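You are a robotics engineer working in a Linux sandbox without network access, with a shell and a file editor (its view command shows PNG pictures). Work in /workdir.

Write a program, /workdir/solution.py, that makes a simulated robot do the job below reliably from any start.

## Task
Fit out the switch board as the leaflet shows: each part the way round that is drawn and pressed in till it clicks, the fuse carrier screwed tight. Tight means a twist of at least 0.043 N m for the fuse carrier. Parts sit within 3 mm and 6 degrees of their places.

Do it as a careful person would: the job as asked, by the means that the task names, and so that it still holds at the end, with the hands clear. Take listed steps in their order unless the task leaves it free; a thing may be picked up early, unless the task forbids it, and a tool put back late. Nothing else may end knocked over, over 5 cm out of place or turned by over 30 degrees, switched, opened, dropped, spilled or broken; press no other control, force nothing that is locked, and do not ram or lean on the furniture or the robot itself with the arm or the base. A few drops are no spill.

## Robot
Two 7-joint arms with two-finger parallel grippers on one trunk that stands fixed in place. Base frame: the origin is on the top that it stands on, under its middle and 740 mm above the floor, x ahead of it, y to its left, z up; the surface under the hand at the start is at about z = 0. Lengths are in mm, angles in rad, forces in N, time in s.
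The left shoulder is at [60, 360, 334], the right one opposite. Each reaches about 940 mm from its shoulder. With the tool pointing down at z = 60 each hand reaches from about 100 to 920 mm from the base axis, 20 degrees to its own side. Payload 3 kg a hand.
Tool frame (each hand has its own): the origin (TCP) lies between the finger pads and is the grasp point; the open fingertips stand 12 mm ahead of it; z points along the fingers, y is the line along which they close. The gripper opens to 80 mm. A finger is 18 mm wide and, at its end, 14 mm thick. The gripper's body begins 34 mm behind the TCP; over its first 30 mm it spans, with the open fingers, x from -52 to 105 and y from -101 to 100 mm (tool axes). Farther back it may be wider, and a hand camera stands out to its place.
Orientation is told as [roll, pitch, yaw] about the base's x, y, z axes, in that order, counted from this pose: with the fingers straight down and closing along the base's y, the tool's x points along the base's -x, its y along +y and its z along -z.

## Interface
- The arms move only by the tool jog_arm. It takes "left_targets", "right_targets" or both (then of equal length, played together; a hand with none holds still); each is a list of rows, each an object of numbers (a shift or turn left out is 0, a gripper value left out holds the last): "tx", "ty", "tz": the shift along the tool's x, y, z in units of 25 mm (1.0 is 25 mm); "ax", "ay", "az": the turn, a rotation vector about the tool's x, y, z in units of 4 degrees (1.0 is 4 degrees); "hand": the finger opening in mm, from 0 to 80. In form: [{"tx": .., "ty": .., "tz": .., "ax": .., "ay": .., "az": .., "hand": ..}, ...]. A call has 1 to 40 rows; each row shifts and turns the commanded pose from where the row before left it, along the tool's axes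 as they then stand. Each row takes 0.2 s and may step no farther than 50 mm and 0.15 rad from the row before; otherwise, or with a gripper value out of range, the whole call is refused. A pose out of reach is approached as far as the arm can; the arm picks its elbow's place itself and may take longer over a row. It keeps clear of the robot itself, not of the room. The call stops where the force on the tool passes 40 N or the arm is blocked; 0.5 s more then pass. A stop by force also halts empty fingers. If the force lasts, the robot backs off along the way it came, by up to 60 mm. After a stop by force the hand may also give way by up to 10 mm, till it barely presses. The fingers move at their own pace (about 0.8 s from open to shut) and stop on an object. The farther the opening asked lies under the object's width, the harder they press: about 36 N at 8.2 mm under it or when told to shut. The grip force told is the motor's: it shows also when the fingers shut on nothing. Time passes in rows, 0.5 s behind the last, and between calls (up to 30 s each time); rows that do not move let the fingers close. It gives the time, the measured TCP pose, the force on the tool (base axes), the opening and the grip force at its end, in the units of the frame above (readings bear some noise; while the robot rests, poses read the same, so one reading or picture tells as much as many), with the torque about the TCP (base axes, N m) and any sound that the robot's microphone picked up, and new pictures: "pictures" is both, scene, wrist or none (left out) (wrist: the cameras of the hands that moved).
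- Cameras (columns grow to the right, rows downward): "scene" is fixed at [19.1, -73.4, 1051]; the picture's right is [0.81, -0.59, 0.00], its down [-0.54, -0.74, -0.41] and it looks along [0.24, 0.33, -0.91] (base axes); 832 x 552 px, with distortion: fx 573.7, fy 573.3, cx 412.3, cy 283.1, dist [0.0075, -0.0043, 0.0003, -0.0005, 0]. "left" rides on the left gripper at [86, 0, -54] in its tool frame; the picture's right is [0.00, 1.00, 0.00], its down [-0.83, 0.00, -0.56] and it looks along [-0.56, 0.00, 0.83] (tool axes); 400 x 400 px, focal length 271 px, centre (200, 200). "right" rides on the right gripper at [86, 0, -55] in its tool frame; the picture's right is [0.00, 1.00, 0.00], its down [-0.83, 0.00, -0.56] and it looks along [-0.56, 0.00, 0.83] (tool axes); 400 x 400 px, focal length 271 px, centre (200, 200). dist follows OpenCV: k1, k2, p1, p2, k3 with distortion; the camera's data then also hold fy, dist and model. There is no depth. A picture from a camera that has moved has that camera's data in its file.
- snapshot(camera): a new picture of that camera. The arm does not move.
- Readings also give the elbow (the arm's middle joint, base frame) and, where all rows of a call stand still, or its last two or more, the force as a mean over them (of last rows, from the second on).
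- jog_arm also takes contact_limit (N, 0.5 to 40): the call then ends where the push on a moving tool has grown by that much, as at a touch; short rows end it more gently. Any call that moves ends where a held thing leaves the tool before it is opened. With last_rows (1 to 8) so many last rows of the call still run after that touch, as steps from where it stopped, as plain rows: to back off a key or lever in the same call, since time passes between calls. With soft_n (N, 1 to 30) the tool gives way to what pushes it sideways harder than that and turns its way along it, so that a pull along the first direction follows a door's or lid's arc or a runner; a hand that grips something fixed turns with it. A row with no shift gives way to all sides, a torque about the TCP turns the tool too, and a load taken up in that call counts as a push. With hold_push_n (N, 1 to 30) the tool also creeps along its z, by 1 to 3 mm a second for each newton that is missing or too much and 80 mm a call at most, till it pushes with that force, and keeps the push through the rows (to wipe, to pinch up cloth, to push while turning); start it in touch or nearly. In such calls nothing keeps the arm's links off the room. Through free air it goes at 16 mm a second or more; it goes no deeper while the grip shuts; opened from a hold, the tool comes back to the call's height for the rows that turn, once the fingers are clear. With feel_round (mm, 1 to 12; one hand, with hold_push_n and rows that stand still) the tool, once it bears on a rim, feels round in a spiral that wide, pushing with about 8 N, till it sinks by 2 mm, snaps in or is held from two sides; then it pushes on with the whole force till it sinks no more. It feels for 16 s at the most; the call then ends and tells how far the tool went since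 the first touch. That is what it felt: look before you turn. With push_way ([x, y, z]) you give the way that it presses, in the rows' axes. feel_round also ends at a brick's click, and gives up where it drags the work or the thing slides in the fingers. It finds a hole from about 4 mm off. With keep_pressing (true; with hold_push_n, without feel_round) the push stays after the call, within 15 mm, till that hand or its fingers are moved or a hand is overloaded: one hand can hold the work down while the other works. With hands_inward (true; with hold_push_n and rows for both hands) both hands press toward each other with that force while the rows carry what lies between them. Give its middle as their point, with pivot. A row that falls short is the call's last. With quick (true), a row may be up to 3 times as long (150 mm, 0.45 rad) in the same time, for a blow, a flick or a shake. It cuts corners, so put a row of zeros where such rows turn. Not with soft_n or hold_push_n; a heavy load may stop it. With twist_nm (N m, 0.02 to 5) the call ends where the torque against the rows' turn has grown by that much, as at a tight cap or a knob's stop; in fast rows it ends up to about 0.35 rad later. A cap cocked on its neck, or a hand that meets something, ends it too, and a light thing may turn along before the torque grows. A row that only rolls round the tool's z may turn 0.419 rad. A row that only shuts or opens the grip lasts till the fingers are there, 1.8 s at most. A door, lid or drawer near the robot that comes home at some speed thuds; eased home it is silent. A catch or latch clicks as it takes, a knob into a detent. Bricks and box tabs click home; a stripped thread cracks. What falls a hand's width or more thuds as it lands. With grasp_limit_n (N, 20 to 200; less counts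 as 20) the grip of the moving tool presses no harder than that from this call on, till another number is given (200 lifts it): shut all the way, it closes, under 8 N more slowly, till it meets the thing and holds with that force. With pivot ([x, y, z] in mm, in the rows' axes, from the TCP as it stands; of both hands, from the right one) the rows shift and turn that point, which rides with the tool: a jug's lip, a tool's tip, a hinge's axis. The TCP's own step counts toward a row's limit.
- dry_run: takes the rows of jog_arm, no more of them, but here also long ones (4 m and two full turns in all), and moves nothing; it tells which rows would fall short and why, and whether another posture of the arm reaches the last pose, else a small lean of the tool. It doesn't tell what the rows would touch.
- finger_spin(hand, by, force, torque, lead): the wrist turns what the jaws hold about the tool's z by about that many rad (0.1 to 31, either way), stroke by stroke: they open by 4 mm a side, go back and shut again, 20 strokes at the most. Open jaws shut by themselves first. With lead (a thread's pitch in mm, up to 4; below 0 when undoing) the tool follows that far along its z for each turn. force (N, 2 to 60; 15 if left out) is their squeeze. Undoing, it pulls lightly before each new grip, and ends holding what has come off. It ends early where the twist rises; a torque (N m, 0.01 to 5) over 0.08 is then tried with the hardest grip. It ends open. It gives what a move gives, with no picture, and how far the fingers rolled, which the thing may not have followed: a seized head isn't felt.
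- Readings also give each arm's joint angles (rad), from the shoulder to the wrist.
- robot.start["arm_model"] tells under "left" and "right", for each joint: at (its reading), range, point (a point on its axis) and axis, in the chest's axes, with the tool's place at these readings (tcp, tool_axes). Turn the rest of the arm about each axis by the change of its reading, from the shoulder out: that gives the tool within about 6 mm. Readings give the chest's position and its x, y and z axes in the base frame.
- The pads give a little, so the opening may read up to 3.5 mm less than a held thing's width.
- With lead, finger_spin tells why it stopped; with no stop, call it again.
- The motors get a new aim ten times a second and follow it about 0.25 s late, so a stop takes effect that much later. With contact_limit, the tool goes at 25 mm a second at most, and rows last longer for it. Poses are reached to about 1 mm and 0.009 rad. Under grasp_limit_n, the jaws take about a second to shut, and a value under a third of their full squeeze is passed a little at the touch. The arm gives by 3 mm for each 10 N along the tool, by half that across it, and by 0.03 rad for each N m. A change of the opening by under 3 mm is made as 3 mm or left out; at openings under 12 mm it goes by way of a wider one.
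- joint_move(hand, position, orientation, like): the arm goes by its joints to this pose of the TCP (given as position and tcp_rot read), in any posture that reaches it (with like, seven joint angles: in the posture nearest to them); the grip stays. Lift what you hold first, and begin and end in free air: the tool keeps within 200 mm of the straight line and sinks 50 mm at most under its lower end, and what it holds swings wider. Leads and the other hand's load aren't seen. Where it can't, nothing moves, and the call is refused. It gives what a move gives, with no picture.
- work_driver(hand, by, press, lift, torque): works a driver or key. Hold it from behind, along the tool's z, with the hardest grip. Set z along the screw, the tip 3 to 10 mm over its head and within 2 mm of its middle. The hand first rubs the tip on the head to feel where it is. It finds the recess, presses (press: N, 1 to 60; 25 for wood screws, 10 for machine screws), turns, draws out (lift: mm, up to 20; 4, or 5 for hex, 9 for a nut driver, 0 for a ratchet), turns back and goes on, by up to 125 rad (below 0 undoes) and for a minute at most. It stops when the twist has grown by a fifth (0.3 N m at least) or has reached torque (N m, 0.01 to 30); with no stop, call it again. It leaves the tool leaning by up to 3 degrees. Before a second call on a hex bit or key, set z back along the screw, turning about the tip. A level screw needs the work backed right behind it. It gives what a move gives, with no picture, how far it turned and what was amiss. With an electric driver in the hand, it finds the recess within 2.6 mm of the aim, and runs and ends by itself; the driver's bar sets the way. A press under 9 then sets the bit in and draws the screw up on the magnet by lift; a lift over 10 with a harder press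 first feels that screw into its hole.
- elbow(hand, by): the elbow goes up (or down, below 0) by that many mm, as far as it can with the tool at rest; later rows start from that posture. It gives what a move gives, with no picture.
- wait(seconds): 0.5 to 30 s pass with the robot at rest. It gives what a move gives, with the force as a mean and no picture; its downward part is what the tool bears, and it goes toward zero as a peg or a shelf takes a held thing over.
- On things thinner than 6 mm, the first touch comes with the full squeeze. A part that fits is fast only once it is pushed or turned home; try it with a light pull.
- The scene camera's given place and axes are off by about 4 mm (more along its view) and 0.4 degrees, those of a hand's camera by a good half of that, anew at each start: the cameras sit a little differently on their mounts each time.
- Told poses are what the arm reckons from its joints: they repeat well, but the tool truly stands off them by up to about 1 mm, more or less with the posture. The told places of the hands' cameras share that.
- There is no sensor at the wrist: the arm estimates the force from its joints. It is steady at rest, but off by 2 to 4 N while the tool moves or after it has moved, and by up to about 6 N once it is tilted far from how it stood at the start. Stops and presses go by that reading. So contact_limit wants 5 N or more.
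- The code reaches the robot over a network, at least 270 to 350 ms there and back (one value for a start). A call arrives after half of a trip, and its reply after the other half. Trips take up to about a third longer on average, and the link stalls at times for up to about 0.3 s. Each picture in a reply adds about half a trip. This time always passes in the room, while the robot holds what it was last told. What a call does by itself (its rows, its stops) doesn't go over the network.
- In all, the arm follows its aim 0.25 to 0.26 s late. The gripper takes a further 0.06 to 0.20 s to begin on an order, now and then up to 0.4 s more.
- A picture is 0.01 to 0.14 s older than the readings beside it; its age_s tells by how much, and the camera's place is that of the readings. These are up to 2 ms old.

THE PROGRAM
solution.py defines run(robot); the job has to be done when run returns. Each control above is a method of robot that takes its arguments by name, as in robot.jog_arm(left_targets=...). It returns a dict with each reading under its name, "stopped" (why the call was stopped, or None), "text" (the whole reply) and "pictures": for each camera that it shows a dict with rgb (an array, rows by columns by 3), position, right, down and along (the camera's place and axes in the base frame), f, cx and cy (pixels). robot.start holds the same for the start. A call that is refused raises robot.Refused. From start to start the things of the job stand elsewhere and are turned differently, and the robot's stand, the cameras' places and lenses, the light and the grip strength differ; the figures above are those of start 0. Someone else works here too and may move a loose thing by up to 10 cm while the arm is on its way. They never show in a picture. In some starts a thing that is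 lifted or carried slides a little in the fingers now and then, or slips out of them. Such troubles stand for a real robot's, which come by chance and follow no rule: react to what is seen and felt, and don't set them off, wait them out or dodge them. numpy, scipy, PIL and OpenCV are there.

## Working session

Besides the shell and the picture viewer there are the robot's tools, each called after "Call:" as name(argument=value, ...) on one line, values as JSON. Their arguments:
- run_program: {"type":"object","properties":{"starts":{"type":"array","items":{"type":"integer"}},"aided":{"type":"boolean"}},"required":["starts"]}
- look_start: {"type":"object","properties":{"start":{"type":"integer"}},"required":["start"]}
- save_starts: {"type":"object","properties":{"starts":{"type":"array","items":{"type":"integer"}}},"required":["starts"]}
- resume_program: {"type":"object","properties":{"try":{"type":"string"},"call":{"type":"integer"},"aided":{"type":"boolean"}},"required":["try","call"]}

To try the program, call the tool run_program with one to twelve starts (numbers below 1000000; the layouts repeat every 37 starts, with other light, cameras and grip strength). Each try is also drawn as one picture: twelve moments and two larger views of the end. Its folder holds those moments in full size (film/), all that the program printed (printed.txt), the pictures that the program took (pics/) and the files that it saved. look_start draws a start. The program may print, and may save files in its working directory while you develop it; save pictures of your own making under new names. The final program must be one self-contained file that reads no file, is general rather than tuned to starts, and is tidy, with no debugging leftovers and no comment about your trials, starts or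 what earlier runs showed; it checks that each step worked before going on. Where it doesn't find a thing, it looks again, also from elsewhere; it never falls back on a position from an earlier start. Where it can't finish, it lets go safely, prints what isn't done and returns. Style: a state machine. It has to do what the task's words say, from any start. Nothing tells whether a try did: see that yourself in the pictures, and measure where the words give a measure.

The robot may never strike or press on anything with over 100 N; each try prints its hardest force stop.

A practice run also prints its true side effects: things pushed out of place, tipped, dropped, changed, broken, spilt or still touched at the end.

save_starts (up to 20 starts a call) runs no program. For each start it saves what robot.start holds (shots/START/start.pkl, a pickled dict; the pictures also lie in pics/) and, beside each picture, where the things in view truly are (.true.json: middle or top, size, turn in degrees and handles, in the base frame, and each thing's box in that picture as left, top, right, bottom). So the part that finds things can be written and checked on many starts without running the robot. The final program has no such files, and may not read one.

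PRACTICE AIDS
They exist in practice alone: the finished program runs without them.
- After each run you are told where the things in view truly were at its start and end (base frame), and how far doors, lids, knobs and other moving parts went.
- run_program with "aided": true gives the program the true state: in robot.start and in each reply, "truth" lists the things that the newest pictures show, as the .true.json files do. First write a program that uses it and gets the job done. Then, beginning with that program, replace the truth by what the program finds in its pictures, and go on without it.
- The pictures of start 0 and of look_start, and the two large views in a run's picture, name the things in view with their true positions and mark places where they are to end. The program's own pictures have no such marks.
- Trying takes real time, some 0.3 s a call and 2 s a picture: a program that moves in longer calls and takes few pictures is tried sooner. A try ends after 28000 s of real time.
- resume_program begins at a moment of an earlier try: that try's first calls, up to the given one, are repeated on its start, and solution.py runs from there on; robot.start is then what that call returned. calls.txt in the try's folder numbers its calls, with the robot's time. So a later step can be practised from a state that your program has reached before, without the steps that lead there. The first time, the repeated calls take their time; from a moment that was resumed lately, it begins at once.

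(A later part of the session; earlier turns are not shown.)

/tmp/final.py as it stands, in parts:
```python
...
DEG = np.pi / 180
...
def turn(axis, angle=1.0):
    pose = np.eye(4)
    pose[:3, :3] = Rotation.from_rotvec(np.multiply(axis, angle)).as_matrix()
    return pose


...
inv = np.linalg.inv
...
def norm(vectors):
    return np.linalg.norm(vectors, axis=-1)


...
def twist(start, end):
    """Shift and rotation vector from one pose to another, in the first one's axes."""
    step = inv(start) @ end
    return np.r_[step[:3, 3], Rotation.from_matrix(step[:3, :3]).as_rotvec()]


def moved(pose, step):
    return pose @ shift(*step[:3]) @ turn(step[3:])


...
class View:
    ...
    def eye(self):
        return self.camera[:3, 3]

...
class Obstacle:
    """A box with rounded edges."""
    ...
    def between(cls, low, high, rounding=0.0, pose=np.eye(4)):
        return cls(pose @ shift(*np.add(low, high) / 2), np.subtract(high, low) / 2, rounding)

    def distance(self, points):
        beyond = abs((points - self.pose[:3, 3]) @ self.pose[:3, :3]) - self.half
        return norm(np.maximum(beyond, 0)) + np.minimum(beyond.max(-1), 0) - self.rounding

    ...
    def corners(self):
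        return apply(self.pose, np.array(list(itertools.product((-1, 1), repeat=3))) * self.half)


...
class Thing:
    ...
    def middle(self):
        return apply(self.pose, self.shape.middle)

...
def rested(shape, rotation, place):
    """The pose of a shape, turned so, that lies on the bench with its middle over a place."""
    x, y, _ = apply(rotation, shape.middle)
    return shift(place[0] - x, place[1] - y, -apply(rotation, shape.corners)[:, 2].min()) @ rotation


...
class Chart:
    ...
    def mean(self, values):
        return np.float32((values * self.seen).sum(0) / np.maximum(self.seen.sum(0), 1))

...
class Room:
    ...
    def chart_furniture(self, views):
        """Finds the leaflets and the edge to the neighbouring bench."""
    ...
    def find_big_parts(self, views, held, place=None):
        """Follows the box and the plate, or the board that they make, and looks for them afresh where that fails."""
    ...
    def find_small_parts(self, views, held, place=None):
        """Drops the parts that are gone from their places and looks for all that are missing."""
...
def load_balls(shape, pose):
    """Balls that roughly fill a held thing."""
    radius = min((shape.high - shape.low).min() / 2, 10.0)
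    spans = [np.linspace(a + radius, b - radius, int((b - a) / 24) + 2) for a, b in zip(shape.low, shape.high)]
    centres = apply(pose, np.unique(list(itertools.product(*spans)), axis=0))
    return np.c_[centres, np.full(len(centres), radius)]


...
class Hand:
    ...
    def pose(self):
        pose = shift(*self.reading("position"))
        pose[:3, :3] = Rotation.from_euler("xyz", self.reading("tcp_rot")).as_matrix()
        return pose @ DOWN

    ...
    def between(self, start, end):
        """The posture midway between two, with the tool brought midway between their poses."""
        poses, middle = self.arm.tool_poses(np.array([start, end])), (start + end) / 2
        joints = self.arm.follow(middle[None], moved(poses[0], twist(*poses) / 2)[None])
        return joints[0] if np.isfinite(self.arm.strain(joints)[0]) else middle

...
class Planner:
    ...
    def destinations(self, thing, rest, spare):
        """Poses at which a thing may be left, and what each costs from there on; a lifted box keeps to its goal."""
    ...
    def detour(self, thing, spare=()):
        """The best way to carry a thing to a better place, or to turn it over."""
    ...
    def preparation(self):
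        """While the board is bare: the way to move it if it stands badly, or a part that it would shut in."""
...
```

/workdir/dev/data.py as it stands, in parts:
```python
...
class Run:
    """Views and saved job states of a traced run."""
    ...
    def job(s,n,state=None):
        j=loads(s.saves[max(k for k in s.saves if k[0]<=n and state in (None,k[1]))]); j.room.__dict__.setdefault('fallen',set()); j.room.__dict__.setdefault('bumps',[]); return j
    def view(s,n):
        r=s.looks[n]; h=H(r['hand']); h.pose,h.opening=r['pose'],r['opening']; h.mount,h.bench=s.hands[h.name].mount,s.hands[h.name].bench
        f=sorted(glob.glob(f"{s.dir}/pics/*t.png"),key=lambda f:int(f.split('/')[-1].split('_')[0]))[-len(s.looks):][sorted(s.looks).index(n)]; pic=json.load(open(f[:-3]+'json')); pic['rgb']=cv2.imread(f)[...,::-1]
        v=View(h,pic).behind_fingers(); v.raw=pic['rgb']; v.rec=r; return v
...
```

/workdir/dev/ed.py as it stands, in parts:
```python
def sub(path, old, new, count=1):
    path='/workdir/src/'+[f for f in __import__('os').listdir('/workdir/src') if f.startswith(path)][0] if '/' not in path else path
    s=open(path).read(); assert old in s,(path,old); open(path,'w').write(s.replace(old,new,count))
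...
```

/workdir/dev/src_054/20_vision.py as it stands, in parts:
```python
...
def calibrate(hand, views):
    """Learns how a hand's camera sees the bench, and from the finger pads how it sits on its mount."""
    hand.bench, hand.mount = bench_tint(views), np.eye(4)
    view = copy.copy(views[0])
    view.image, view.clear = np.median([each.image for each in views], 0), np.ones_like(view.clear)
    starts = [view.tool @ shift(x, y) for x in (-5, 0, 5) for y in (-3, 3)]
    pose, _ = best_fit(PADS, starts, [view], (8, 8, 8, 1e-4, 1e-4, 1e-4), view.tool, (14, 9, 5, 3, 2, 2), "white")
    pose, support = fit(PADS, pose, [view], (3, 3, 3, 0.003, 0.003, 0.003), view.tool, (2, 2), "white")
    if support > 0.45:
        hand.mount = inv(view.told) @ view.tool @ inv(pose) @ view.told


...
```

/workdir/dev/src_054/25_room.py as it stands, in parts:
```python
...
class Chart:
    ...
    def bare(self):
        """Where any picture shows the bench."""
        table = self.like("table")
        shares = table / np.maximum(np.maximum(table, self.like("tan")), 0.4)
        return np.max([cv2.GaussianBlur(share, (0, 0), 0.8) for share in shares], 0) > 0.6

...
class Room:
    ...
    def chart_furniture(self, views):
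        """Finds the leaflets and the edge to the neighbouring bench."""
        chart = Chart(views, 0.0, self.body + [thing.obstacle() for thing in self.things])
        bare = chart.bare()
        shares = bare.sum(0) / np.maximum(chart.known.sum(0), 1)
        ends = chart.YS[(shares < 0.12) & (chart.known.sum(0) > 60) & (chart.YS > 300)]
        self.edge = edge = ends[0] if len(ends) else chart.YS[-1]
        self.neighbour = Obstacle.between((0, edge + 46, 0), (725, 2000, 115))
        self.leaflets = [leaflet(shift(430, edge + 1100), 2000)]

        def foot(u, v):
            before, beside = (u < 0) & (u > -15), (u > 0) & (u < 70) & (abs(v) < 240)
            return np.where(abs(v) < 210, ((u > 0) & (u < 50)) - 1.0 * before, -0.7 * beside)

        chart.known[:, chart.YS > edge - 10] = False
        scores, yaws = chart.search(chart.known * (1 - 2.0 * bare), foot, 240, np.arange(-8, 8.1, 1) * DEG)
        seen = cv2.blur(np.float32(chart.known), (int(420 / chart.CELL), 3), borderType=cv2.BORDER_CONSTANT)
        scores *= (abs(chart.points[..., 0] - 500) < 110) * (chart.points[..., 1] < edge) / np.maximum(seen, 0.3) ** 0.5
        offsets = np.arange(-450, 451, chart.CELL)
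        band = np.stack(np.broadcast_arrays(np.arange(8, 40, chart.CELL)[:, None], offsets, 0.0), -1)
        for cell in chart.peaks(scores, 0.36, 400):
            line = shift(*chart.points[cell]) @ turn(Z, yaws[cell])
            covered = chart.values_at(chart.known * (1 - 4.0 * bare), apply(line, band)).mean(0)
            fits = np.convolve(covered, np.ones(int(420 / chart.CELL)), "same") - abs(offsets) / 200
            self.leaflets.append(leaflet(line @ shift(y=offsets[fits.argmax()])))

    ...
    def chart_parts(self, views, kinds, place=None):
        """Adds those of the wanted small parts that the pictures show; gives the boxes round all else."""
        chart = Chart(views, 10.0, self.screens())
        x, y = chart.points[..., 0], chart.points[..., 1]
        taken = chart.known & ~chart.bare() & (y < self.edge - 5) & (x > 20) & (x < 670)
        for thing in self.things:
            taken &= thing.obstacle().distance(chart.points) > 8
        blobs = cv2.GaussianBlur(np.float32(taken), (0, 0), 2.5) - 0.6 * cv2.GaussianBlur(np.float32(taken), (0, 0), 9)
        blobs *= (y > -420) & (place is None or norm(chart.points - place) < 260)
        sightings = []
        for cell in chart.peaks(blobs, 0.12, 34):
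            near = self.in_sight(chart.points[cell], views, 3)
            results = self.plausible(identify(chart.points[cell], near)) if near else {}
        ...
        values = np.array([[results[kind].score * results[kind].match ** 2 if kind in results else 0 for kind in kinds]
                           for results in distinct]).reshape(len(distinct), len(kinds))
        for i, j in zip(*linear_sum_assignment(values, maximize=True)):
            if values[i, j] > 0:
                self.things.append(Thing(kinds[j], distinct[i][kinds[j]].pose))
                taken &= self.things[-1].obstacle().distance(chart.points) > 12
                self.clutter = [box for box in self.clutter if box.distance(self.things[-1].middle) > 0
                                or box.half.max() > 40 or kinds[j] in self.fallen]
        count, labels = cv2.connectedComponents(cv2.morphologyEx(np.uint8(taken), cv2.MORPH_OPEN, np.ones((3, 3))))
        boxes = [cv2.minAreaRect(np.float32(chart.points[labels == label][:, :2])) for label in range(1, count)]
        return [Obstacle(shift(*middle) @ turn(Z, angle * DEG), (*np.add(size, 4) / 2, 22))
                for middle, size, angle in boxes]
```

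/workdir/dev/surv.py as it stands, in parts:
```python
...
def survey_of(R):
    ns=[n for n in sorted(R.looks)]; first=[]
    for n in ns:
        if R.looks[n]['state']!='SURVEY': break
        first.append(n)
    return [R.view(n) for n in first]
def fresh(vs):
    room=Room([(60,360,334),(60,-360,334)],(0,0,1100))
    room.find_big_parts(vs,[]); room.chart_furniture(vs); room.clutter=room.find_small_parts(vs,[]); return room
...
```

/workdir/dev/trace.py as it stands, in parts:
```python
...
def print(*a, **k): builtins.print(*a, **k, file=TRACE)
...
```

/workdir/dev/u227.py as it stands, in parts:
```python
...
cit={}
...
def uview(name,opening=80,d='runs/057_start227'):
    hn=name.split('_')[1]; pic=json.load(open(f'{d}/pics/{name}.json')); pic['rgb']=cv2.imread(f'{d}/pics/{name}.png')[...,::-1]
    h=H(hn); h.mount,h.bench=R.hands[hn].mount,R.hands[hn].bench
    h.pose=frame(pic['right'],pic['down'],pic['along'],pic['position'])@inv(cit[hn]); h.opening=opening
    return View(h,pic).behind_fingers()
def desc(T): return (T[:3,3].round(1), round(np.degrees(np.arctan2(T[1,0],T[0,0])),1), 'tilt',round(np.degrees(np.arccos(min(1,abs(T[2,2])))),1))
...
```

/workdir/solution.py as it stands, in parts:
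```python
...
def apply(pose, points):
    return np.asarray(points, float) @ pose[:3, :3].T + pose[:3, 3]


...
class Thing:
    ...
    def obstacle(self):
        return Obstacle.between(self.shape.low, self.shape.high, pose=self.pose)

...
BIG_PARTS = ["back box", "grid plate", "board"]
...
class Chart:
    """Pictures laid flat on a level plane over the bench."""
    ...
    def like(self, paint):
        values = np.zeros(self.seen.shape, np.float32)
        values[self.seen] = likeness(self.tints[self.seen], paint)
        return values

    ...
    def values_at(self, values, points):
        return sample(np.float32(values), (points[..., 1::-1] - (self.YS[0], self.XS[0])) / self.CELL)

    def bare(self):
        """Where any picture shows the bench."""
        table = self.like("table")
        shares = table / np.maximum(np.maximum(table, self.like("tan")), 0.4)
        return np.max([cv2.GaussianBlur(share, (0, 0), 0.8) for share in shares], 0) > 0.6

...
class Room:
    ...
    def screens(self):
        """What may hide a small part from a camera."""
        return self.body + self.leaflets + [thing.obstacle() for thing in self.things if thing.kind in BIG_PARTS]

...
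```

```bash
cd /workdir && cat > /tmp/t.py <<'EOF'
__name__='x'
exec(open('dev/surv.py').read())
for name in ('058_start227','054_start178'):
    R=Run(name); job=R.job(min(k[0] for k in R.saves if k[1]=='FETCH'),'FETCH')
    f=lambda room: [(*c.pose[:2,3].round().astype(int).tolist(),*c.half[:2].round().astype(int).tolist()) for c in room.clutter if c.pose[1,3]>-130]
    print('live   ',f(job.room))
    print('offline',f(fresh(survey_of(R))))
EOF
python3 /tmp/t.py; for r in 057 058; do for f in $(ls runs/${r}_start227/pics/*t.json | head -7); do echo $f $(cat $f); done; done
```

```text
live    [(248, -104, 8, 6), (248, -47, 8, 6), (246, 6, 6, 8), (300, -102, 6, 5), (302, -47, 5, 6), (303, 8, 6, 5), (356, 6, 6, 6), (357, -104, 8, 5), (358, -48, 6, 6), (613, 79, 18, 9)]
offline [(248, -104, 8, 6), (248, -47, 8, 6), (246, 6, 6, 8), (300, -102, 6, 5), (302, -47, 5, 6), (303, 8, 6, 5), (356, 6, 6, 6), (357, -104, 8, 5), (358, -48, 6, 6), (613, 79, 18, 9)]
live    [(28, 523, 8, 10), (248, -106, 6, 6), (248, -48, 6, 6), (244, 4, 5, 6), (298, -102, 6, 6), (302, -47, 5, 6), (356, 6, 6, 6), (357, -104, 8, 5), (358, -48, 6, 6)]
offline [(28, 523, 8, 10), (248, -106, 6, 6), (248, -48, 6, 6), (244, 4, 5, 6), (298, -102, 6, 6), (302, -47, 5, 6), (356, 6, 6, 6), (357, -104, 8, 5), (358, -48, 6, 6)]
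runs/057_start227/pics/000_left.json {"position": [242.9, 494.4, 394.6], "right": [-0.0002, 1.0, 0.0014], "down": [0.8283, -0.0006, 0.5603], "along": [0.5603, 0.0013, -0.8283], "f": 271.0, "cx": 200.0, "cy": 200.0, "age_s": 0.04}
runs/057_start227/pics/000_right.json {"position": [467.2, 85.4, 404.7], "right": [-0.0005, 1.0, 0.0011], "down": [0.8276, -0.0002, 0.5613], "along": [0.5613, 0.0013, -0.8276], "f": 271.0, "cx": 200.0, "cy": 200.0, "age_s": 0.037}
runs/057_start227/pics/006_right.json {"position": [314.5, -231.1, 299.0], "right": [0.0007, 1.0, 0.0048], "down": [0.8282, -0.0033, 0.5604], "along": [0.5604, 0.0036, -0.8282], "f": 271.0, "cx": 200.0, "cy": 200.0, "age_s": 0.035}
runs/057_start227/pics/009_right.json {"position": [274.2, -0.4, 299.0], "right": [0.0022, 1.0, 0.001], "down": [0.8273, -0.0024, 0.5617], "along": [0.5617, -0.0005, -0.8273], "f": 271.0, "cx": 200.0, "cy": 200.0, "age_s": 0.022}
runs/057_start227/pics/012_right.json {"position": [326.1, -9.6, 298.9], "right": [0.0003, -1.0, -0.0028], "down": [-0.826, -0.0018, 0.5637], "along": [-0.5637, 0.0022, -0.826], "f": 271.0, "cx": 200.0, "cy": 200.0, "age_s": 0.015}
runs/057_start227/pics/014_right.json {"position": [456.0, -199.4, 298.7], "right": [-0.0034, -1.0, -0.0007], "down": [-0.8254, 0.0024, 0.5645], "along": [-0.5645, 0.0025, -0.8254], "f": 271.0, "cx": 200.0, "cy": 200.0, "age_s": 0.023}
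runs/057_start227/pics/018_left.json {"position": [274.6, 210.3, 300.2], "right": [0.0016, 1.0, 0.0016], "down": [0.8295, -0.0022, 0.5584], "along": [0.5584, 0.0004, -0.8295], "f": 271.0, "cx": 200.0, "cy": 200.0, "age_s": 0.035}
runs/058_start227/pics/000_left.json {"position": [242.9, 494.4, 394.6], "right": [-0.0002, 1.0, 0.0014], "down": [0.8283, -0.0006, 0.5603], "along": [0.5603, 0.0013, -0.8283], "f": 271.0, "cx": 200.0, "cy": 200.0, "age_s": 0.04}
runs/058_start227/pics/000_right.json {"position": [467.2, 85.4, 404.7], "right": [-0.0005, 1.0, 0.0011], "down": [0.8276, -0.0002, 0.5613], "along": [0.5613, 0.0013, -0.8276], "f": 271.0, "cx": 200.0, "cy": 200.0, "age_s": 0.037}
runs/058_start227/pics/006_right.json {"position": [314.5, -230.6, 299.2], "right": [-0.0028, 1.0, -0.001], "down": [0.8271, 0.0028, 0.5621], "along": [0.5621, 0.0009, -0.8271], "f": 271.0, "cx": 200.0, "cy": 200.0, "age_s": 0.018}
runs/058_start227/pics/009_right.json {"position": [274.5, -0.3, 299.1], "right": [0.001, 1.0, 0.0009], "down": [0.8265, -0.0013, 0.5628], "along": [0.5628, 0.0001, -0.8265], "f": 271.0, "cx": 200.0, "cy": 200.0, "age_s": 0.019}
runs/058_start227/pics/012_right.json {"position": [325.6, -9.2, 299.3], "right": [0.0017, -1.0, -0.0023], "down": [-0.8289, -0.0026, 0.5594], "along": [-0.5594, 0.0009, -0.8289], "f": 271.0, "cx": 200.0, "cy": 200.0, "age_s": 0.045}
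runs/058_start227/pics/014_right.json {"position": [455.4, -199.0, 299.0], "right": [0.0025, -1.0, -0.0017], "down": [-0.8256, -0.0031, 0.5642], "along": [-0.5642, 0.0, -0.8256], "f": 271.0, "cx": 200.0, "cy": 200.0, "age_s": 0.043}
runs/058_start227/pics/018_left.json {"position": [274.5, 209.5, 299.8], "right": [-0.0031, 1.0, 0.0011], "down": [0.827, 0.002, 0.5622], "along": [0.5622, 0.0027, -0.827], "f": 271.0, "cx": 200.0, "cy": 200.0, "age_s": 0.042}
```

```bash
cd /workdir && cat > /tmp/t.py <<'EOF'
__name__='x'
exec(open('dev/u227.py').read())
names='006_right 009_right 012_right 014_right 018_left 021_left 023_left 026_left 029_left 031_left 035_left'.split()
vs=[uview(n) for n in names]
job=R.job(min(k[0] for k in R.saves if k[1]=='CHOOSE'),'CHOOSE'); room=job.room; P=job.planner
room.things=[]; room.base=None; room.clutter=[]
room.find_big_parts(vs,[]); room.chart_furniture(vs); room.clutter=room.find_small_parts(vs,[])
print(len(room.clutter))
box=room.base
print(load_balls(box.shape,np.eye(4))[:,:3].max(0),len(load_balls(box.shape,np.eye(4))))
def onclutter(p):
    site=Obstacle.between(box.shape.low,box.shape.high,pose=p); return sum(site.distance(c.pose[:3,3]+10*Z)<0 for c in room.clutter)
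poses,later=P.destinations(box,np.eye(4),())
for p,l in sorted(zip(poses,later),key=lambda a:a[1])[:12]: print(desc(p)[:2],round(l,2),onclutter(p))
print('on clutter',[desc(p)[:2] for p in poses if onclutter(p)])
w=P.detour(box); print(desc(w.goal),w.cost)
w=P.preparation(); print(w.thing.kind,w.thing.middle,desc(w.goal),[desc(s.pose) for s in w.spare])
# after the first chore
sw=next(t for t in room.things if norm(t.middle-(299,109,11))<8); sw.pose=rested(sw.shape,turn(Z,-60*DEG)@sw.pose,(279,241))
vs2=[uview(n) for n in '066_left 071_right 073_right'.split()]; place=box.middle*(1,1,0)
room.find_big_parts(vs2,[],place); room.find_small_parts(vs2,[],place); print(len(room.clutter),[(t.kind,t.middle[:2].round().tolist()) for t in room.things])
w=P.preparation(); print(w.thing.kind,w.thing.middle,desc(w.goal),[desc(s.pose) for s in w.spare])
room.things.remove(box)
poses,later=P.destinations(box,w.goal,w.spare)
for p,l in sorted(zip(poses,later),key=lambda a:a[1])[:12]: print(desc(p)[:2],round(l,2),onclutter(p))
EOF
python3 /tmp/t.py
```

```text
21
[82. 70. 40.] 288
(array([430., 150.,   0.]), np.float64(135.0)) 2.48 0
(array([430., 150.,   0.]), np.float64(-45.0)) 2.48 0
(array([370., 160.,   0.]), np.float64(0.0)) 3.83 0
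(array([370., 160.,   0.]), np.float64(180.0)) 3.83 0
(array([370., 170.,   0.]), np.float64(90.0)) 3.95 0
(array([370., 170.,   0.]), np.float64(-90.0)) 3.95 0
(array([350., 320.,   0.]), np.float64(135.0)) 4.75 0
(array([350., 320.,   0.]), np.float64(-45.0)) 4.75 0
(array([350., 320.,   0.]), np.float64(45.0)) 4.75 0
(array([350., 320.,   0.]), np.float64(-135.0)) 4.75 0
(array([250., 160.,   0.]), np.float64(180.0)) 5.25 0
(array([250., 160.,   0.]), np.float64(0.0)) 5.25 0
on clutter []
(array([430., 150.,   0.]), np.float64(-45.0), 'tilt', np.float64(0.0)) 3.7490536765435705
white switch [457.53 256.14  10.76] (array([329.7,  46. ,  11.3]), np.float64(86.3), 'tilt', np.float64(86.0)) [(array([430., 150.,  30.]), np.float64(-45.0), 'tilt', np.float64(0.0))]
21 [('back box', [418.0, 428.0]), ('grid plate', [402.0, 686.0]), ('fan regulator', [422.0, 153.0]), ('socket', [571.0, 83.0]), ('fuse stand', [263.0, 686.0]), ('fuse holder', [490.0, 164.0]), ('white switch', [458.0, 256.0]), ('pilot lamp', [324.0, 301.0]), ('white switch', [202.0, 210.0]), ('white switch', [279.0, 241.0]), ('red switch', [198.0, 298.0]), ('charging port', [205.0, 365.0]), ('white switch', [150.0, 78.0]), ('knob', [204.0, 465.0]), ('fuse carrier', [185.0, 585.0])]
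fan regulator [421.98 153.4   20.82] (array([430., -60.,  22.]), np.float64(135.5), 'tilt', np.float64(0.1)) [(array([430., 150.,  30.]), np.float64(135.0), 'tilt', np.float64(0.0))]
(array([400. , 440. ,   0.2]), np.float64(135.5)) inf 0
(array([370. , 450. ,   0.2]), np.float64(-179.5)) inf 0
(array([430. , 420. ,   0.2]), np.float64(-179.5)) inf 0
(array([430. , 480. ,   0.2]), np.float64(-179.5)) inf 0
(array([400. , 440. ,   0.2]), np.float64(-134.5)) inf 0
(array([340. , 450. ,   0.2]), np.float64(-134.5)) inf 0
(array([420. , 450. ,   0.2]), np.float64(-89.5)) inf 0
(array([360. , 450. ,   0.2]), np.float64(-89.5)) inf 0
(array([400. , 440. ,   0.2]), np.float64(-44.5)) inf 0
(array([370. , 450. ,   0.2]), np.float64(0.5)) inf 0
(array([430. , 420. ,   0.2]), np.float64(0.5)) inf 0
(array([430. , 480. ,   0.2]), np.float64(0.5)) inf 0
```

```bash
cd /workdir && cmp runs/057_start227/solution.py dev/final_055.py && echo samefile; cat > /tmp/t.py <<'EOF'
__name__='x'
exec(open('dev/u227.py').read())
names='006_right 009_right 012_right 014_right 018_left 021_left 023_left 026_left 029_left 031_left 035_left'.split()
vs=[uview(n) for n in names]
job=R.job(min(k[0] for k in R.saves if k[1]=='CHOOSE'),'CHOOSE'); room=job.room; P=job.planner
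room.things=[]; room.base=None; room.clutter=[]
room.find_big_parts(vs,[]); room.chart_furniture(vs); full=room.find_small_parts(vs,[])
box=room.base
near=lambda c,pts: any(norm(c.pose[:2,3]-p)<8 for p in pts)
A=[(302,7),(356,6),(358,-48)]
for gone in (A, A+[(302,-47)], A+[(357,-104)], A+[(302,-47),(357,-104),(300,-102)], A+[(302,-47),(357,-104),(300,-102),(246,6)]):
    room.clutter=[c for c in full if not near(c,gone)]
    w=P.preparation(); print(gone,'->',w.thing.kind,w.thing.middle.round(),desc(w.goal)[:2],apply(w.goal,w.thing.shape.middle).round(),[desc(s.pose)[:2] for s in w.spare],flush=True)
# sensitivity of the cap blobs to the left/right mounts
caps=[(248,-104),(248,-47),(246,6),(300,-102),(302,-47),(302,7),(357,-104),(358,-48),(356,6)]
def kept():
    ch=Chart(vs,10.0,room.screens()); t=cv2.morphologyEx(np.uint8(ch.known&~ch.bare()),cv2.MORPH_OPEN,np.ones((3,3)))
    return [int(t[norm(ch.points[...,:2]-c)<14].sum()) for c in caps]
print('as calibrated',kept())
for hn in ('right','left'):
    old=[v.hand.mount for v in vs]
    for v in vs:
        if v.hand.name==hn: v.hand.mount=np.eye(4)
    print(hn,'uncalibrated',kept())
    for v,m in zip(vs,old): v.hand.mount=m
EOF
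python3 /tmp/t.py
```

```text
samefile
[(302, 7), (356, 6), (358, -48)] -> white switch [299. 109.  11.] (array([432.8, -82.8,  11.3]), np.float64(135.3)) [430. -80.  11.] [(array([370., 100.,  30.]), np.float64(135.0))]
[(302, 7), (356, 6), (358, -48), (302, -47)] -> white switch [299. 109.  11.] (array([432.8, -82.8,  11.3]), np.float64(135.3)) [430. -80.  11.] [(array([370., 100.,  30.]), np.float64(135.0))]
[(302, 7), (356, 6), (358, -48), (357, -104)] -> back box [356. 442.  25.] (array([400., -10.,   0.]), np.float64(-90.0)) [400. -10.  25.] []
[(302, 7), (356, 6), (358, -48), (302, -47), (357, -104), (300, -102)] -> back box [356. 442.  25.] (array([370., -40.,   0.]), np.float64(-90.0)) [370. -40.  25.] []
[(302, 7), (356, 6), (358, -48), (302, -47), (357, -104), (300, -102), (246, 6)] -> back box [356. 442.  25.] (array([370.,  10.,   0.]), np.float64(-135.0)) [370.  10.  25.] []
as calibrated [19, 19, 19, 12, 12, 12, 15, 15, 15]
right uncalibrated [22, 19, 16, 0, 0, 9, 9, 9, 9]
left uncalibrated [19, 19, 19, 12, 12, 12, 15, 15, 9]
```

```bash
cd /workdir && cat > /tmp/t.py <<'EOF'
__name__='x'
exec(open('dev/u227.py').read())
# how much does camera-in-tool vary between readings?
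for hn in ('right','left'):
    d=np.array([twist(cit[hn],inv(R.view(n).tool)@R.view(n).told) for n,r in R.looks.items() if r['hand']==hn]); print(hn,(d.std(0)*[1,1,1,1000,1000,1000]),(d.mean(0)*[1,1,1,1000,1000,1000]))
names='006_right 009_right 012_right 014_right 018_left 021_left 023_left 026_left 029_left 031_left 035_left'.split()
vs=[uview(n) for n in names]
job=R.job(min(k[0] for k in R.saves if k[1]=='CHOOSE'),'CHOOSE'); room=job.room
caps=[(248,-104),(248,-47),(246,6),(300,-102),(302,-47),(302,7),(357,-104),(358,-48),(356,6)]
def kept():
    ch=Chart(vs,10.0,room.screens()); t=cv2.morphologyEx(np.uint8(ch.known&~ch.bare()),cv2.MORPH_OPEN,np.ones((3,3)))
    return [int(t[norm(ch.points[...,:2]-c)<14].sum()) for c in caps]
old=[v.hand.mount for v in vs]
D={hn:[inv(cit[hn])@inv(R.view(n).tool)@R.view(n).told for n,r in R.looks.items() if r['hand']==hn] for hn in cit}
for k in range(11):
    for v,m in zip(vs,old): v.hand.mount=inv(D[v.hand.name][k])@m
    print(kept())
EOF
python3 /tmp/t.py
```

```text
right [0.21 0.24 0.16 1.38 1.43 0.82] [-0.33 -0.3  -0.01 -2.76  0.01 -0.78]
left [0.2  0.21 0.29 1.6  0.95 0.94] [-0.09 -0.15  0.18 -2.18  0.55  0.57]
[19, 19, 19, 12, 12, 12, 15, 15, 15]
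[16, 16, 18, 18, 15, 12, 12, 12, 12]
[19, 16, 22, 12, 16, 16, 15, 16, 16]
[20, 19, 20, 15, 19, 18, 20, 19, 19]
[20, 19, 19, 15, 16, 15, 12, 15, 15]
[19, 16, 16, 21, 19, 15, 18, 16, 16]
[20, 19, 19, 12, 12, 15, 15, 15, 15]
[20, 19, 19, 18, 16, 15, 15, 15, 15]
[20, 19, 16, 12, 18, 12, 15, 15, 15]
[20, 19, 16, 18, 19, 15, 18, 15, 15]
[24, 19, 16, 16, 16, 15, 15, 15, 15]
```

```bash
cd /workdir && sed -i '/^D={hn/,$d' /tmp/t.py && cat >> /tmp/t.py <<'EOF'
rng=np.random.default_rng(1); vs=vs[:5]+vs[-2:]; old=old[:5]+old[-2:]; out=collections.Counter()
for k in range(120):
    D={hn:moved(np.eye(4),rng.normal((-.3,-.3,0,-2.5e-3,0,0),(.3,.3,.3,2.5e-3,2.5e-3,1.5e-3))) for hn in cit}
    for v,m in zip(vs,old): v.hand.mount=inv(D[v.hand.name])@m
    out[tuple(c for c,n in zip(caps,kept()) if not n)]+=1
for k,n in out.most_common(): print(n,k)
EOF
python3 /tmp/t.py
```

```text
right [0.21 0.24 0.16 1.38 1.43 0.82] [-0.33 -0.3  -0.01 -2.76  0.01 -0.78]
left [0.2  0.21 0.29 1.6  0.95 0.94] [-0.09 -0.15  0.18 -2.18  0.55  0.57]
108 ()
6 ((302, 7),)
2 ((302, 7), (356, 6))
2 ((302, 7), (358, -48), (356, 6))
1 ((302, 7), (357, -104))
1 ((302, -47), (302, 7), (358, -48), (356, 6))
```

```bash
cd /workdir && cat src/*.py > solution.py && cat > dev/clut.py <<'EOF'
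__name__='x'
exec(open('dev/surv.py').read())
K3=np.ones((3,3),np.uint8)
def variants(vs,room):
    ch=Chart(vs,10.0,room.screens()); x,y=ch.points[...,0],ch.points[...,1]
    ok=ch.known&(y<room.edge-5)&(x>20)&(x<670)
    for t in room.things: ok&=t.obstacle().distance(ch.points)>(8 if t.kind in BIG_PARTS else 12)
    table=ch.like('table'); sh=table/np.maximum(np.maximum(table,ch.like('tan')),.4)
    b=np.array([cv2.GaussianBlur(s,(0,0),.8)>.6 for s in sh]); taken=ok&~b.any(0)
    op=lambda m,k=K3: cv2.morphologyEx(np.uint8(m),cv2.MORPH_OPEN,k)
    return ch,{'old':op(taken),'2x2':op(taken,np.ones((2,2))),'hyst':op((cv2.dilate(np.uint8(taken),K3)>0)&ok&(ch.mean(b)<.7))}
def blobs(ch,m):
    n,l=cv2.connectedComponents(m); return [ch.points[l==k][:,:2] for k in range(1,n)]
rng=np.random.default_rng(0)
for a in sys.argv[1:]:
  for d in sorted(glob.glob(f'runs/{a}*')):
    R=Run(d.split('/')[-1]); vs=survey_of(R)[:11]; room=R.job(min(k[0] for k in R.saves if k[1]=='FETCH'),'FETCH').room
    ch,V=variants(vs,room); B={k:blobs(ch,m) for k,m in V.items()}
    caps=[b.mean(0) for b in B['hyst'] if -350<b[:,1].mean()<60 and 200<b[:,0].mean()<430 and len(b)<70]
    extra={k:[(*b.mean(0).round().astype(int).tolist(),*np.ptp(b,axis=0).astype(int).tolist()) for b in B[k] if not ch.values_at(V['old'],np.c_[b,0*b[:,0]][None]).any()] for k in ('2x2','hyst')}
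    lost=collections.Counter(); old=[v.hand.mount for v in vs]
    for i in range(4):
        D={hn:moved(np.eye(4),rng.normal(0,(.5,.5,.5,5e-3,5e-3,2e-3))) for hn in ('left','right')}
        for v,m in zip(vs,old): v.hand.mount=D[v.hand.name]@m
        ch,W=variants(vs,room)
        for k in W: lost[k]+=sum(not W[k][norm(ch.points[...,:2]-c)<12].any() for c in caps)
    print(d[5:],'caps',len(caps),'lost',dict(lost),'extra 2x2',len(extra['2x2']),'hyst',extra['hyst'],flush=True)
EOF
(OMP_NUM_THREADS=1 python3 dev/clut.py 058 054 > /tmp/c1.txt & OMP_NUM_THREADS=1 python3 dev/clut.py 053 048_start16 > /tmp/c2.txt; wait); cat /tmp/c1.txt /tmp/c2.txt
```

```text
058_start227 caps 13 lost {'old': 7, '2x2': 0, 'hyst': 0} extra 2x2 1 hyst []
054_start168 caps 3 lost {'old': 1, '2x2': 0, 'hyst': 0} extra 2x2 3 hyst [(634, 471, 9, 9), (638, 496, 9, 6)]
054_start169 caps 3 lost {'old': 0, '2x2': 0, 'hyst': 0} extra 2x2 3 hyst [(570, -133, 12, 9)]
054_start171 caps 3 lost {'old': 0, '2x2': 0, 'hyst': 0} extra 2x2 4 hyst [(34, -257, 27, 6), (54, 4, 6, 12)]
054_start172 caps 4 lost {'old': 1, '2x2': 0, 'hyst': 0} extra 2x2 5 hyst [(540, -158, 6, 6), (543, -146, 6, 6), (596, 424, 9, 6)]
054_start173 caps 3 lost {'old': 0, '2x2': 0, 'hyst': 0} extra 2x2 7 hyst [(529, -86, 9, 30), (615, 418, 6, 6)]
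054_start174 caps 3 lost {'old': 0, '2x2': 0, 'hyst': 0} extra 2x2 5 hyst [(34, -257, 27, 6)]
054_start175 caps 9 lost {'old': 4, '2x2': 0, 'hyst': 0} extra 2x2 5 hyst [(38, -257, 15, 6), (635, 698, 15, 9)]
054_start176 caps 5 lost {'old': 0, '2x2': 0, 'hyst': 0} extra 2x2 7 hyst [(26, -202, 9, 9), (54, -2, 6, 12)]
054_start177 caps 3 lost {'old': 1, '2x2': 0, 'hyst': 0} extra 2x2 9 hyst [(36, -257, 30, 6), (560, -241, 15, 27)]
054_start178 caps 13 lost {'old': 11, '2x2': 1, 'hyst': 0} extra 2x2 2 hyst [(302, 6, 15, 15)]
054_start180 caps 9 lost {'old': 2, '2x2': 0, 'hyst': 0} extra 2x2 9 hyst [(56, 127, 9, 18), (582, -20, 39, 30)]
054_start181 caps 6 lost {'old': 0, '2x2': 0, 'hyst': 0} extra 2x2 9 hyst [(54, -2, 6, 6), (635, 541, 9, 12)]
053_start148 caps 9 lost {'old': 6, '2x2': 0, 'hyst': 0} extra 2x2 6 hyst [(642, -112, 6, 9)]
053_start150 caps 5 lost {'old': 1, '2x2': 0, 'hyst': 0} extra 2x2 8 hyst [(54, 4, 6, 30), (548, -228, 9, 9)]
053_start151 caps 3 lost {'old': 0, '2x2': 0, 'hyst': 0} extra 2x2 9 hyst [(78, -222, 6, 9), (600, 421, 12, 6), (649, -151, 9, 9)]
053_start153 caps 13 lost {'old': 10, '2x2': 0, 'hyst': 0} extra 2x2 7 hyst [(528, 247, 6, 6)]
053_start154 caps 13 lost {'old': 9, '2x2': 3, 'hyst': 0} extra 2x2 9 hyst [(24, -47, 6, 6), (54, -6, 6, 9), (648, 319, 42, 6)]
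053_start156 caps 3 lost {'old': 1, '2x2': 0, 'hyst': 0} extra 2x2 8 hyst [(24, -204, 6, 15), (24, 226, 6, 6), (644, 379, 9, 6), (645, 355, 6, 6)]
053_start157 caps 13 lost {'old': 7, '2x2': 2, 'hyst': 0} extra 2x2 3 hyst [(28, 535, 9, 12)]
053_start163 caps 9 lost {'old': 6, '2x2': 0, 'hyst': 0} extra 2x2 6 hyst [(33, -257, 12, 6), (64, 595, 33, 18), (580, 85, 9, 6), (632, 681, 9, 9)]
053_start164 caps 9 lost {'old': 5, '2x2': 0, 'hyst': 0} extra 2x2 2 hyst [(54, 0, 6, 9)]
053_start165 caps 9 lost {'old': 4, '2x2': 1, 'hyst': 0} extra 2x2 6 hyst [(568, -24, 9, 15), (595, -10, 21, 18), (646, -77, 9, 6)]
053_start167 caps 13 lost {'old': 6, '2x2': 2, 'hyst': 0} extra 2x2 0 hyst []
053_start168 caps 3 lost {'old': 0, '2x2': 0, 'hyst': 0} extra 2x2 3 hyst [(639, 485, 21, 30)]
048_start160 caps 3 lost {'old': 0, '2x2': 0, 'hyst': 0} extra 2x2 3 hyst [(24, -233, 6, 6), (26, -218, 9, 6), (54, 6, 6, 15), (546, -113, 18, 24), (612, -272, 6, 6)]
048_start161 caps 9 lost {'old': 1, '2x2': 0, 'hyst': 0} extra 2x2 6 hyst [(112, 493, 15, 12), (111, 523, 6, 6), (636, 571, 6, 6), (645, -50, 6, 6)]
048_start162 caps 2 lost {'old': 0, '2x2': 0, 'hyst': 0} extra 2x2 6 hyst [(25, -154, 9, 9), (516, -176, 6, 6), (548, -154, 15, 27)]
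048_start166 caps 13 lost {'old': 5, '2x2': 0, 'hyst': 0} extra 2x2 5 hyst [(554, 70, 15, 30)]
```

```bash
cd /workdir && cat dev/ed.py && cat > /tmp/e.py <<'EOF'
exec(open('dev/ed.py').read())
sub('25','''        """Where any picture shows the bench."""''','''        """Where each picture shows the bench."""''')
sub('25','''        return np.max([cv2.GaussianBlur(share, (0, 0), 0.8) for share in shares], 0) > 0.6''','''        return np.array([cv2.GaussianBlur(share, (0, 0), 0.8) for share in shares]) > 0.6''')
sub('25','''        bare = chart.bare()
''','''        bare = chart.bare().any(0)
''')
sub('25','''chart.known & ~chart.bare() & (y''','''chart.known & ~chart.bare().any(0) & (y''')
sub('25','''        count, labels = cv2.connectedComponents(cv2.morphologyEx(np.uint8(taken), cv2.MORPH_OPEN, np.ones((3, 3))))
''','''        return self.boxes_round(chart, taken)

    def boxes_round(self, chart, taken):
        """Boxes round the patches of taken cells. Pictures lie a little apart, so patches in the open get a fringe."""
        known, square = self.screens() + [thing.obstacle() for thing in self.things], np.ones((3, 3))
        in_the_open = chart.known & (np.min([box.distance(chart.points) for box in known], 0) > 28)
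        fringe = cv2.dilate(np.uint8(taken), square) & in_the_open & (chart.mean(chart.bare()) < 0.7)
        count, labels = cv2.connectedComponents(cv2.morphologyEx(fringe | taken, cv2.MORPH_OPEN, square))
''')
sub('20','''    view.image, view.clear = np.median''','''    view.tool = view.told @ np.mean([inv(each.told) @ each.tool for each in views], 0)
    view.image, view.clear = np.median''')
EOF
python3 /tmp/e.py && cat > dev/clut.py <<'EOF'
__name__='x'
exec(open('dev/surv.py').read())
rng=np.random.default_rng(0)
def boxes(vs,room):
    ch=Chart(vs,10.0,room.screens()); x,y=ch.points[...,0],ch.points[...,1]
    ok=ch.known&(y<room.edge-5)&(x>20)&(x<670)&~ch.bare().any(0)
    for t in room.things: ok&=t.obstacle().distance(ch.points)>(8 if t.kind in BIG_PARTS else 12)
    return room.boxes_round(ch,ok)
for a in sys.argv[1:]:
  for d in sorted(glob.glob(f'runs/{a}*')):
    R=Run(d.split('/')[-1]); vs=survey_of(R)[:11]; room=R.job(min(k[0] for k in R.saves if k[1]=='FETCH'),'FETCH').room
    B=boxes(vs,room); caps=[b.pose[:3,3] for b in B if -350<b.pose[1,3]<60 and 200<b.pose[0,3]<430 and b.half[:2].max()<20]
    gapto=lambda bs,t: min(t.obstacle().distance(b.corners()*(1,1,0)+10*Z).min() for b in bs)
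    closer=[(t.kind,int(gapto(room.clutter,t)),int(gapto(B,t))) for t in room.things if gapto(B,t)<min(gapto(room.clutter,t)-2,35)]
    extra=[(*b.pose[:2,3].round().astype(int).tolist(),*b.half[:2].astype(int).tolist()) for b in B if min(o.distance(b.pose[:3,3]) for o in room.clutter)>3]
    lost=0; old=[v.hand.mount for v in vs]
    for i in range(4):
        D={hn:moved(np.eye(4),rng.normal(0,(.5,.5,.5,5e-3,5e-3,2e-3))) for hn in ('left','right')}
        for v,m in zip(vs,old): v.hand.mount=D[v.hand.name]@m
        W=boxes(vs,room); lost+=sum(min(o.distance(c) for o in W)>3 for c in caps)
    print(d[5:],'caps',len(caps),'lost',lost,'extra',extra,'closer',closer,flush=True)
EOF
(OMP_NUM_THREADS=1 python3 dev/clut.py 058 054 > /tmp/c1.txt 2>&1 & OMP_NUM_THREADS=1 python3 dev/clut.py 053 048_start16 > /tmp/c2.txt 2>&1; wait); cat /tmp/c1.txt /tmp/c2.txt
```

```text
def sub(path, old, new, count=1):
    path='/workdir/src/'+[f for f in __import__('os').listdir('/workdir/src') if f.startswith(path)][0] if '/' not in path else path
    s=open(path).read(); assert old in s,(path,old); open(path,'w').write(s.replace(old,new,count))
def cut(path, start, end, new):
    """replace from start (inclusive) to end (exclusive)"""
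    path='/workdir/src/'+[f for f in __import__('os').listdir('/workdir/src') if f.startswith(path)][0]
    s=open(path).read(); i=s.index(start); j=s.index(end,i+1) if end else len(s); open(path,'w').write(s[:i]+new+s[j:])
058_start227 caps 13 lost 0 extra [(42, 802, 5, 5)] closer []
054_start168 caps 3 lost 0 extra [(608, 422, 6, 6), (634, 470, 6, 6), (638, 496, 5, 6)] closer [('fan regulator', 10, 7)]
054_start169 caps 3 lost 0 extra [(570, -132, 6, 8)] closer []
054_start171 caps 3 lost 0 extra [] closer []
054_start172 caps 4 lost 0 extra [(21, -197, 5, 5), (596, 424, 5, 6)] closer [('red switch', 37, 33)]
054_start173 caps 3 lost 0 extra [(615, 418, 5, 5), (636, 482, 9, 8)] closer []
054_start174 caps 3 lost 0 extra [] closer []
054_start175 caps 9 lost 0 extra [(634, 698, 6, 9), (639, -5, 5, 5)] closer []
054_start176 caps 5 lost 0 extra [(26, -202, 6, 6), (577, -123, 17, 17)] closer []
054_start177 caps 3 lost 0 extra [] closer []
054_start178 caps 13 lost 1 extra [(64, 802, 5, 48), (302, 6, 9, 9)] closer [('socket', 32, 30)]
054_start180 caps 9 lost 0 extra [(21, -104, 5, 5), (585, -17, 17, 17), (644, -77, 40, 18)] closer [('white switch', 95, 30)]
054_start181 caps 6 lost 0 extra [(634, 541, 8, 6)] closer []
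053_start148 caps 9 lost 0 extra [(21, 601, 5, 5), (642, -112, 6, 5)] closer []
053_start150 caps 4 lost 0 extra [(548, -228, 6, 6), (632, 502, 8, 42), (650, -134, 89, 24)] closer [('pilot lamp', 52, 27)]
053_start151 caps 3 lost 0 extra [(78, -222, 6, 5), (650, -150, 6, 6)] closer []
053_start153 caps 13 lost 0 extra [(44, 802, 5, 21)] closer []
053_start154 caps 13 lost 0 extra [] closer []
053_start156 caps 3 lost 0 extra [(22, -204, 9, 6), (24, 226, 5, 5), (126, 505, 5, 8), (645, 355, 5, 5)] closer []
053_start157 caps 13 lost 0 extra [(28, 535, 8, 6), (405, 802, 5, 41), (580, 802, 5, 93)] closer [('grid plate', 551, 19)]
053_start163 caps 9 lost 0 extra [(64, 596, 18, 10), (580, 85, 5, 6), (632, 680, 6, 6)] closer []
053_start164 caps 9 lost 0 extra [] closer []
053_start165 caps 9 lost 1 extra [(24, 604, 5, 8), (569, -24, 5, 10), (594, -12, 9, 11)] closer [('fan regulator', 36, 32)]
053_start167 caps 13 lost 0 extra [(69, 802, 5, 29)] closer []
053_start168 caps 3 lost 0 extra [(640, 484, 17, 12)] closer [('fan regulator', 11, 8)]
048_start160 caps 3 lost 0 extra [(26, -218, 5, 6), (21, -101, 5, 5), (543, -118, 9, 8)] closer []
048_start161 caps 9 lost 0 extra [(636, 571, 5, 5), (645, -50, 5, 5)] closer []
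048_start162 caps 2 lost 0 extra [(24, -152, 8, 8), (516, -176, 5, 5), (548, -154, 17, 7)] closer [('pilot lamp', 165, 34)]
048_start166 caps 13 lost 0 extra [(76, 802, 5, 30), (344, 802, 5, 78)] closer [('grid plate', 413, 25)]
```

```bash
cd /workdir && cat > /tmp/e.py <<'EOF'
exec(open('dev/ed.py').read())
sub('25','''        known, square = self.screens() + [thing.obstacle() for thing in self.things], np.ones((3, 3))
        in_the_open = chart.known & (np.min([box.distance(chart.points) for box in known], 0) > 28)
''','''        known, square = [*self.screens(), self.neighbour, *[thing.obstacle() for thing in self.things]], np.ones((3, 3))
        in_the_open = chart.known & (np.min([box.distance(chart.points) for box in known], 0) > 55)
''')
EOF
python3 /tmp/e.py; sed -i "s/'caps',len(caps),/'caps',len(caps),int(min(t.obstacle().distance(c) for t in room.things for c in caps)),/" dev/clut.py
(OMP_NUM_THREADS=1 python3 dev/clut.py 058 054 > /tmp/c1.txt 2>&1 & OMP_NUM_THREADS=1 python3 dev/clut.py 053 048_start16 > /tmp/c2.txt 2>&1; wait); cat /tmp/c1.txt /tmp/c2.txt
```

```text
058_start227 caps 13 77 lost 0 extra [] closer []
054_start168 caps 3 54 lost 1 extra [(608, 422, 6, 6), (634, 470, 6, 6)] closer [('fan regulator', 10, 7)]
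054_start169 caps 3 100 lost 0 extra [] closer []
054_start171 caps 3 60 lost 0 extra [] closer []
054_start172 caps 4 46 lost 1 extra [(21, -197, 5, 5), (596, 424, 5, 6)] closer []
054_start173 caps 3 97 lost 0 extra [(615, 418, 5, 5), (636, 482, 9, 8)] closer []
054_start174 caps 3 104 lost 0 extra [] closer []
054_start175 caps 9 41 lost 3 extra [(636, 697, 5, 5), (639, -5, 5, 5)] closer []
054_start176 caps 5 94 lost 0 extra [(26, -202, 6, 6)] closer []
054_start177 caps 3 61 lost 0 extra [] closer []
054_start178 caps 12 22 lost 3 extra [] closer []
054_start180 caps 9 55 lost 0 extra [(644, -77, 40, 18)] closer []
054_start181 caps 6 90 lost 0 extra [(634, 541, 8, 6)] closer []
053_start148 caps 9 77 lost 0 extra [(642, -112, 6, 5)] closer []
053_start150 caps 4 11 lost 0 extra [(632, 500, 6, 39), (650, -134, 89, 24)] closer []
053_start151 caps 3 48 lost 0 extra [(650, -150, 6, 6)] closer []
053_start153 caps 13 76 lost 0 extra [] closer []
053_start154 caps 13 122 lost 0 extra [] closer []
053_start156 caps 3 86 lost 0 extra [(22, -202, 6, 6)] closer []
053_start157 caps 13 53 lost 0 extra [(28, 535, 8, 6)] closer []
053_start163 caps 9 163 lost 0 extra [(64, 596, 18, 10), (632, 680, 6, 6)] closer []
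053_start164 caps 9 96 lost 0 extra [] closer []
053_start165 caps 9 28 lost 2 extra [] closer []
053_start167 caps 13 59 lost 0 extra [] closer []
053_start168 caps 3 53 lost 0 extra [(640, 480, 16, 7)] closer [('fan regulator', 11, 8)]
048_start160 caps 3 37 lost 0 extra [] closer []
048_start161 caps 9 77 lost 0 extra [(636, 571, 5, 5)] closer []
048_start162 caps 2 74 lost 0 extra [] closer []
048_start166 caps 13 52 lost 0 extra [] closer []
```

```bash
cd /workdir && cat > /tmp/e.py <<'EOF'
exec(open('dev/ed.py').read())
sub('25','''        known, square = [*self.screens(), self.neighbour, *[thing.obstacle() for thing in self.things]], np.ones((3, 3))
        in_the_open = chart.known & (np.min([box.distance(chart.points) for box in known], 0) > 55)
''','''        square = np.ones((3, 3))
        in_the_open = chart.known & (abs(chart.XS[:, None] - 330) < 160) & (chart.YS < self.edge - 20)
        for thing in self.things:
            in_the_open &= thing.obstacle().distance(chart.points) > 20
''')
EOF
python3 /tmp/e.py
(OMP_NUM_THREADS=1 python3 dev/clut.py 058 054 > /tmp/c1.txt 2>&1 & OMP_NUM_THREADS=1 python3 dev/clut.py 053 048 > /tmp/c2.txt 2>&1; wait); cat /tmp/c1.txt /tmp/c2.txt | grep -v 'lost 0 extra \[\] closer \[\]'; cat /tmp/c1.txt /tmp/c2.txt | wc -l
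```

```text
054_start168 caps 3 54 lost 0 extra [(609, 424, 5, 5)] closer [('fan regulator', 10, 7)]
054_start172 caps 4 45 lost 0 extra [] closer [('red switch', 37, 33)]
054_start173 caps 3 97 lost 0 extra [(636, 481, 8, 8)] closer []
054_start175 caps 9 41 lost 0 extra [(639, -5, 5, 5)] closer []
054_start178 caps 13 24 lost 0 extra [(302, 6, 9, 9)] closer [('socket', 32, 30)]
053_start165 caps 9 28 lost 0 extra [] closer [('fan regulator', 36, 32)]
053_start168 caps 3 53 lost 0 extra [] closer [('fan regulator', 11, 8)]
048_start152 caps 9 34 lost 0 extra [(24, 601, 5, 5)] closer []
048_start159 caps 2 59 lost 0 extra [(441, -354, 6, 5)] closer []
37
```

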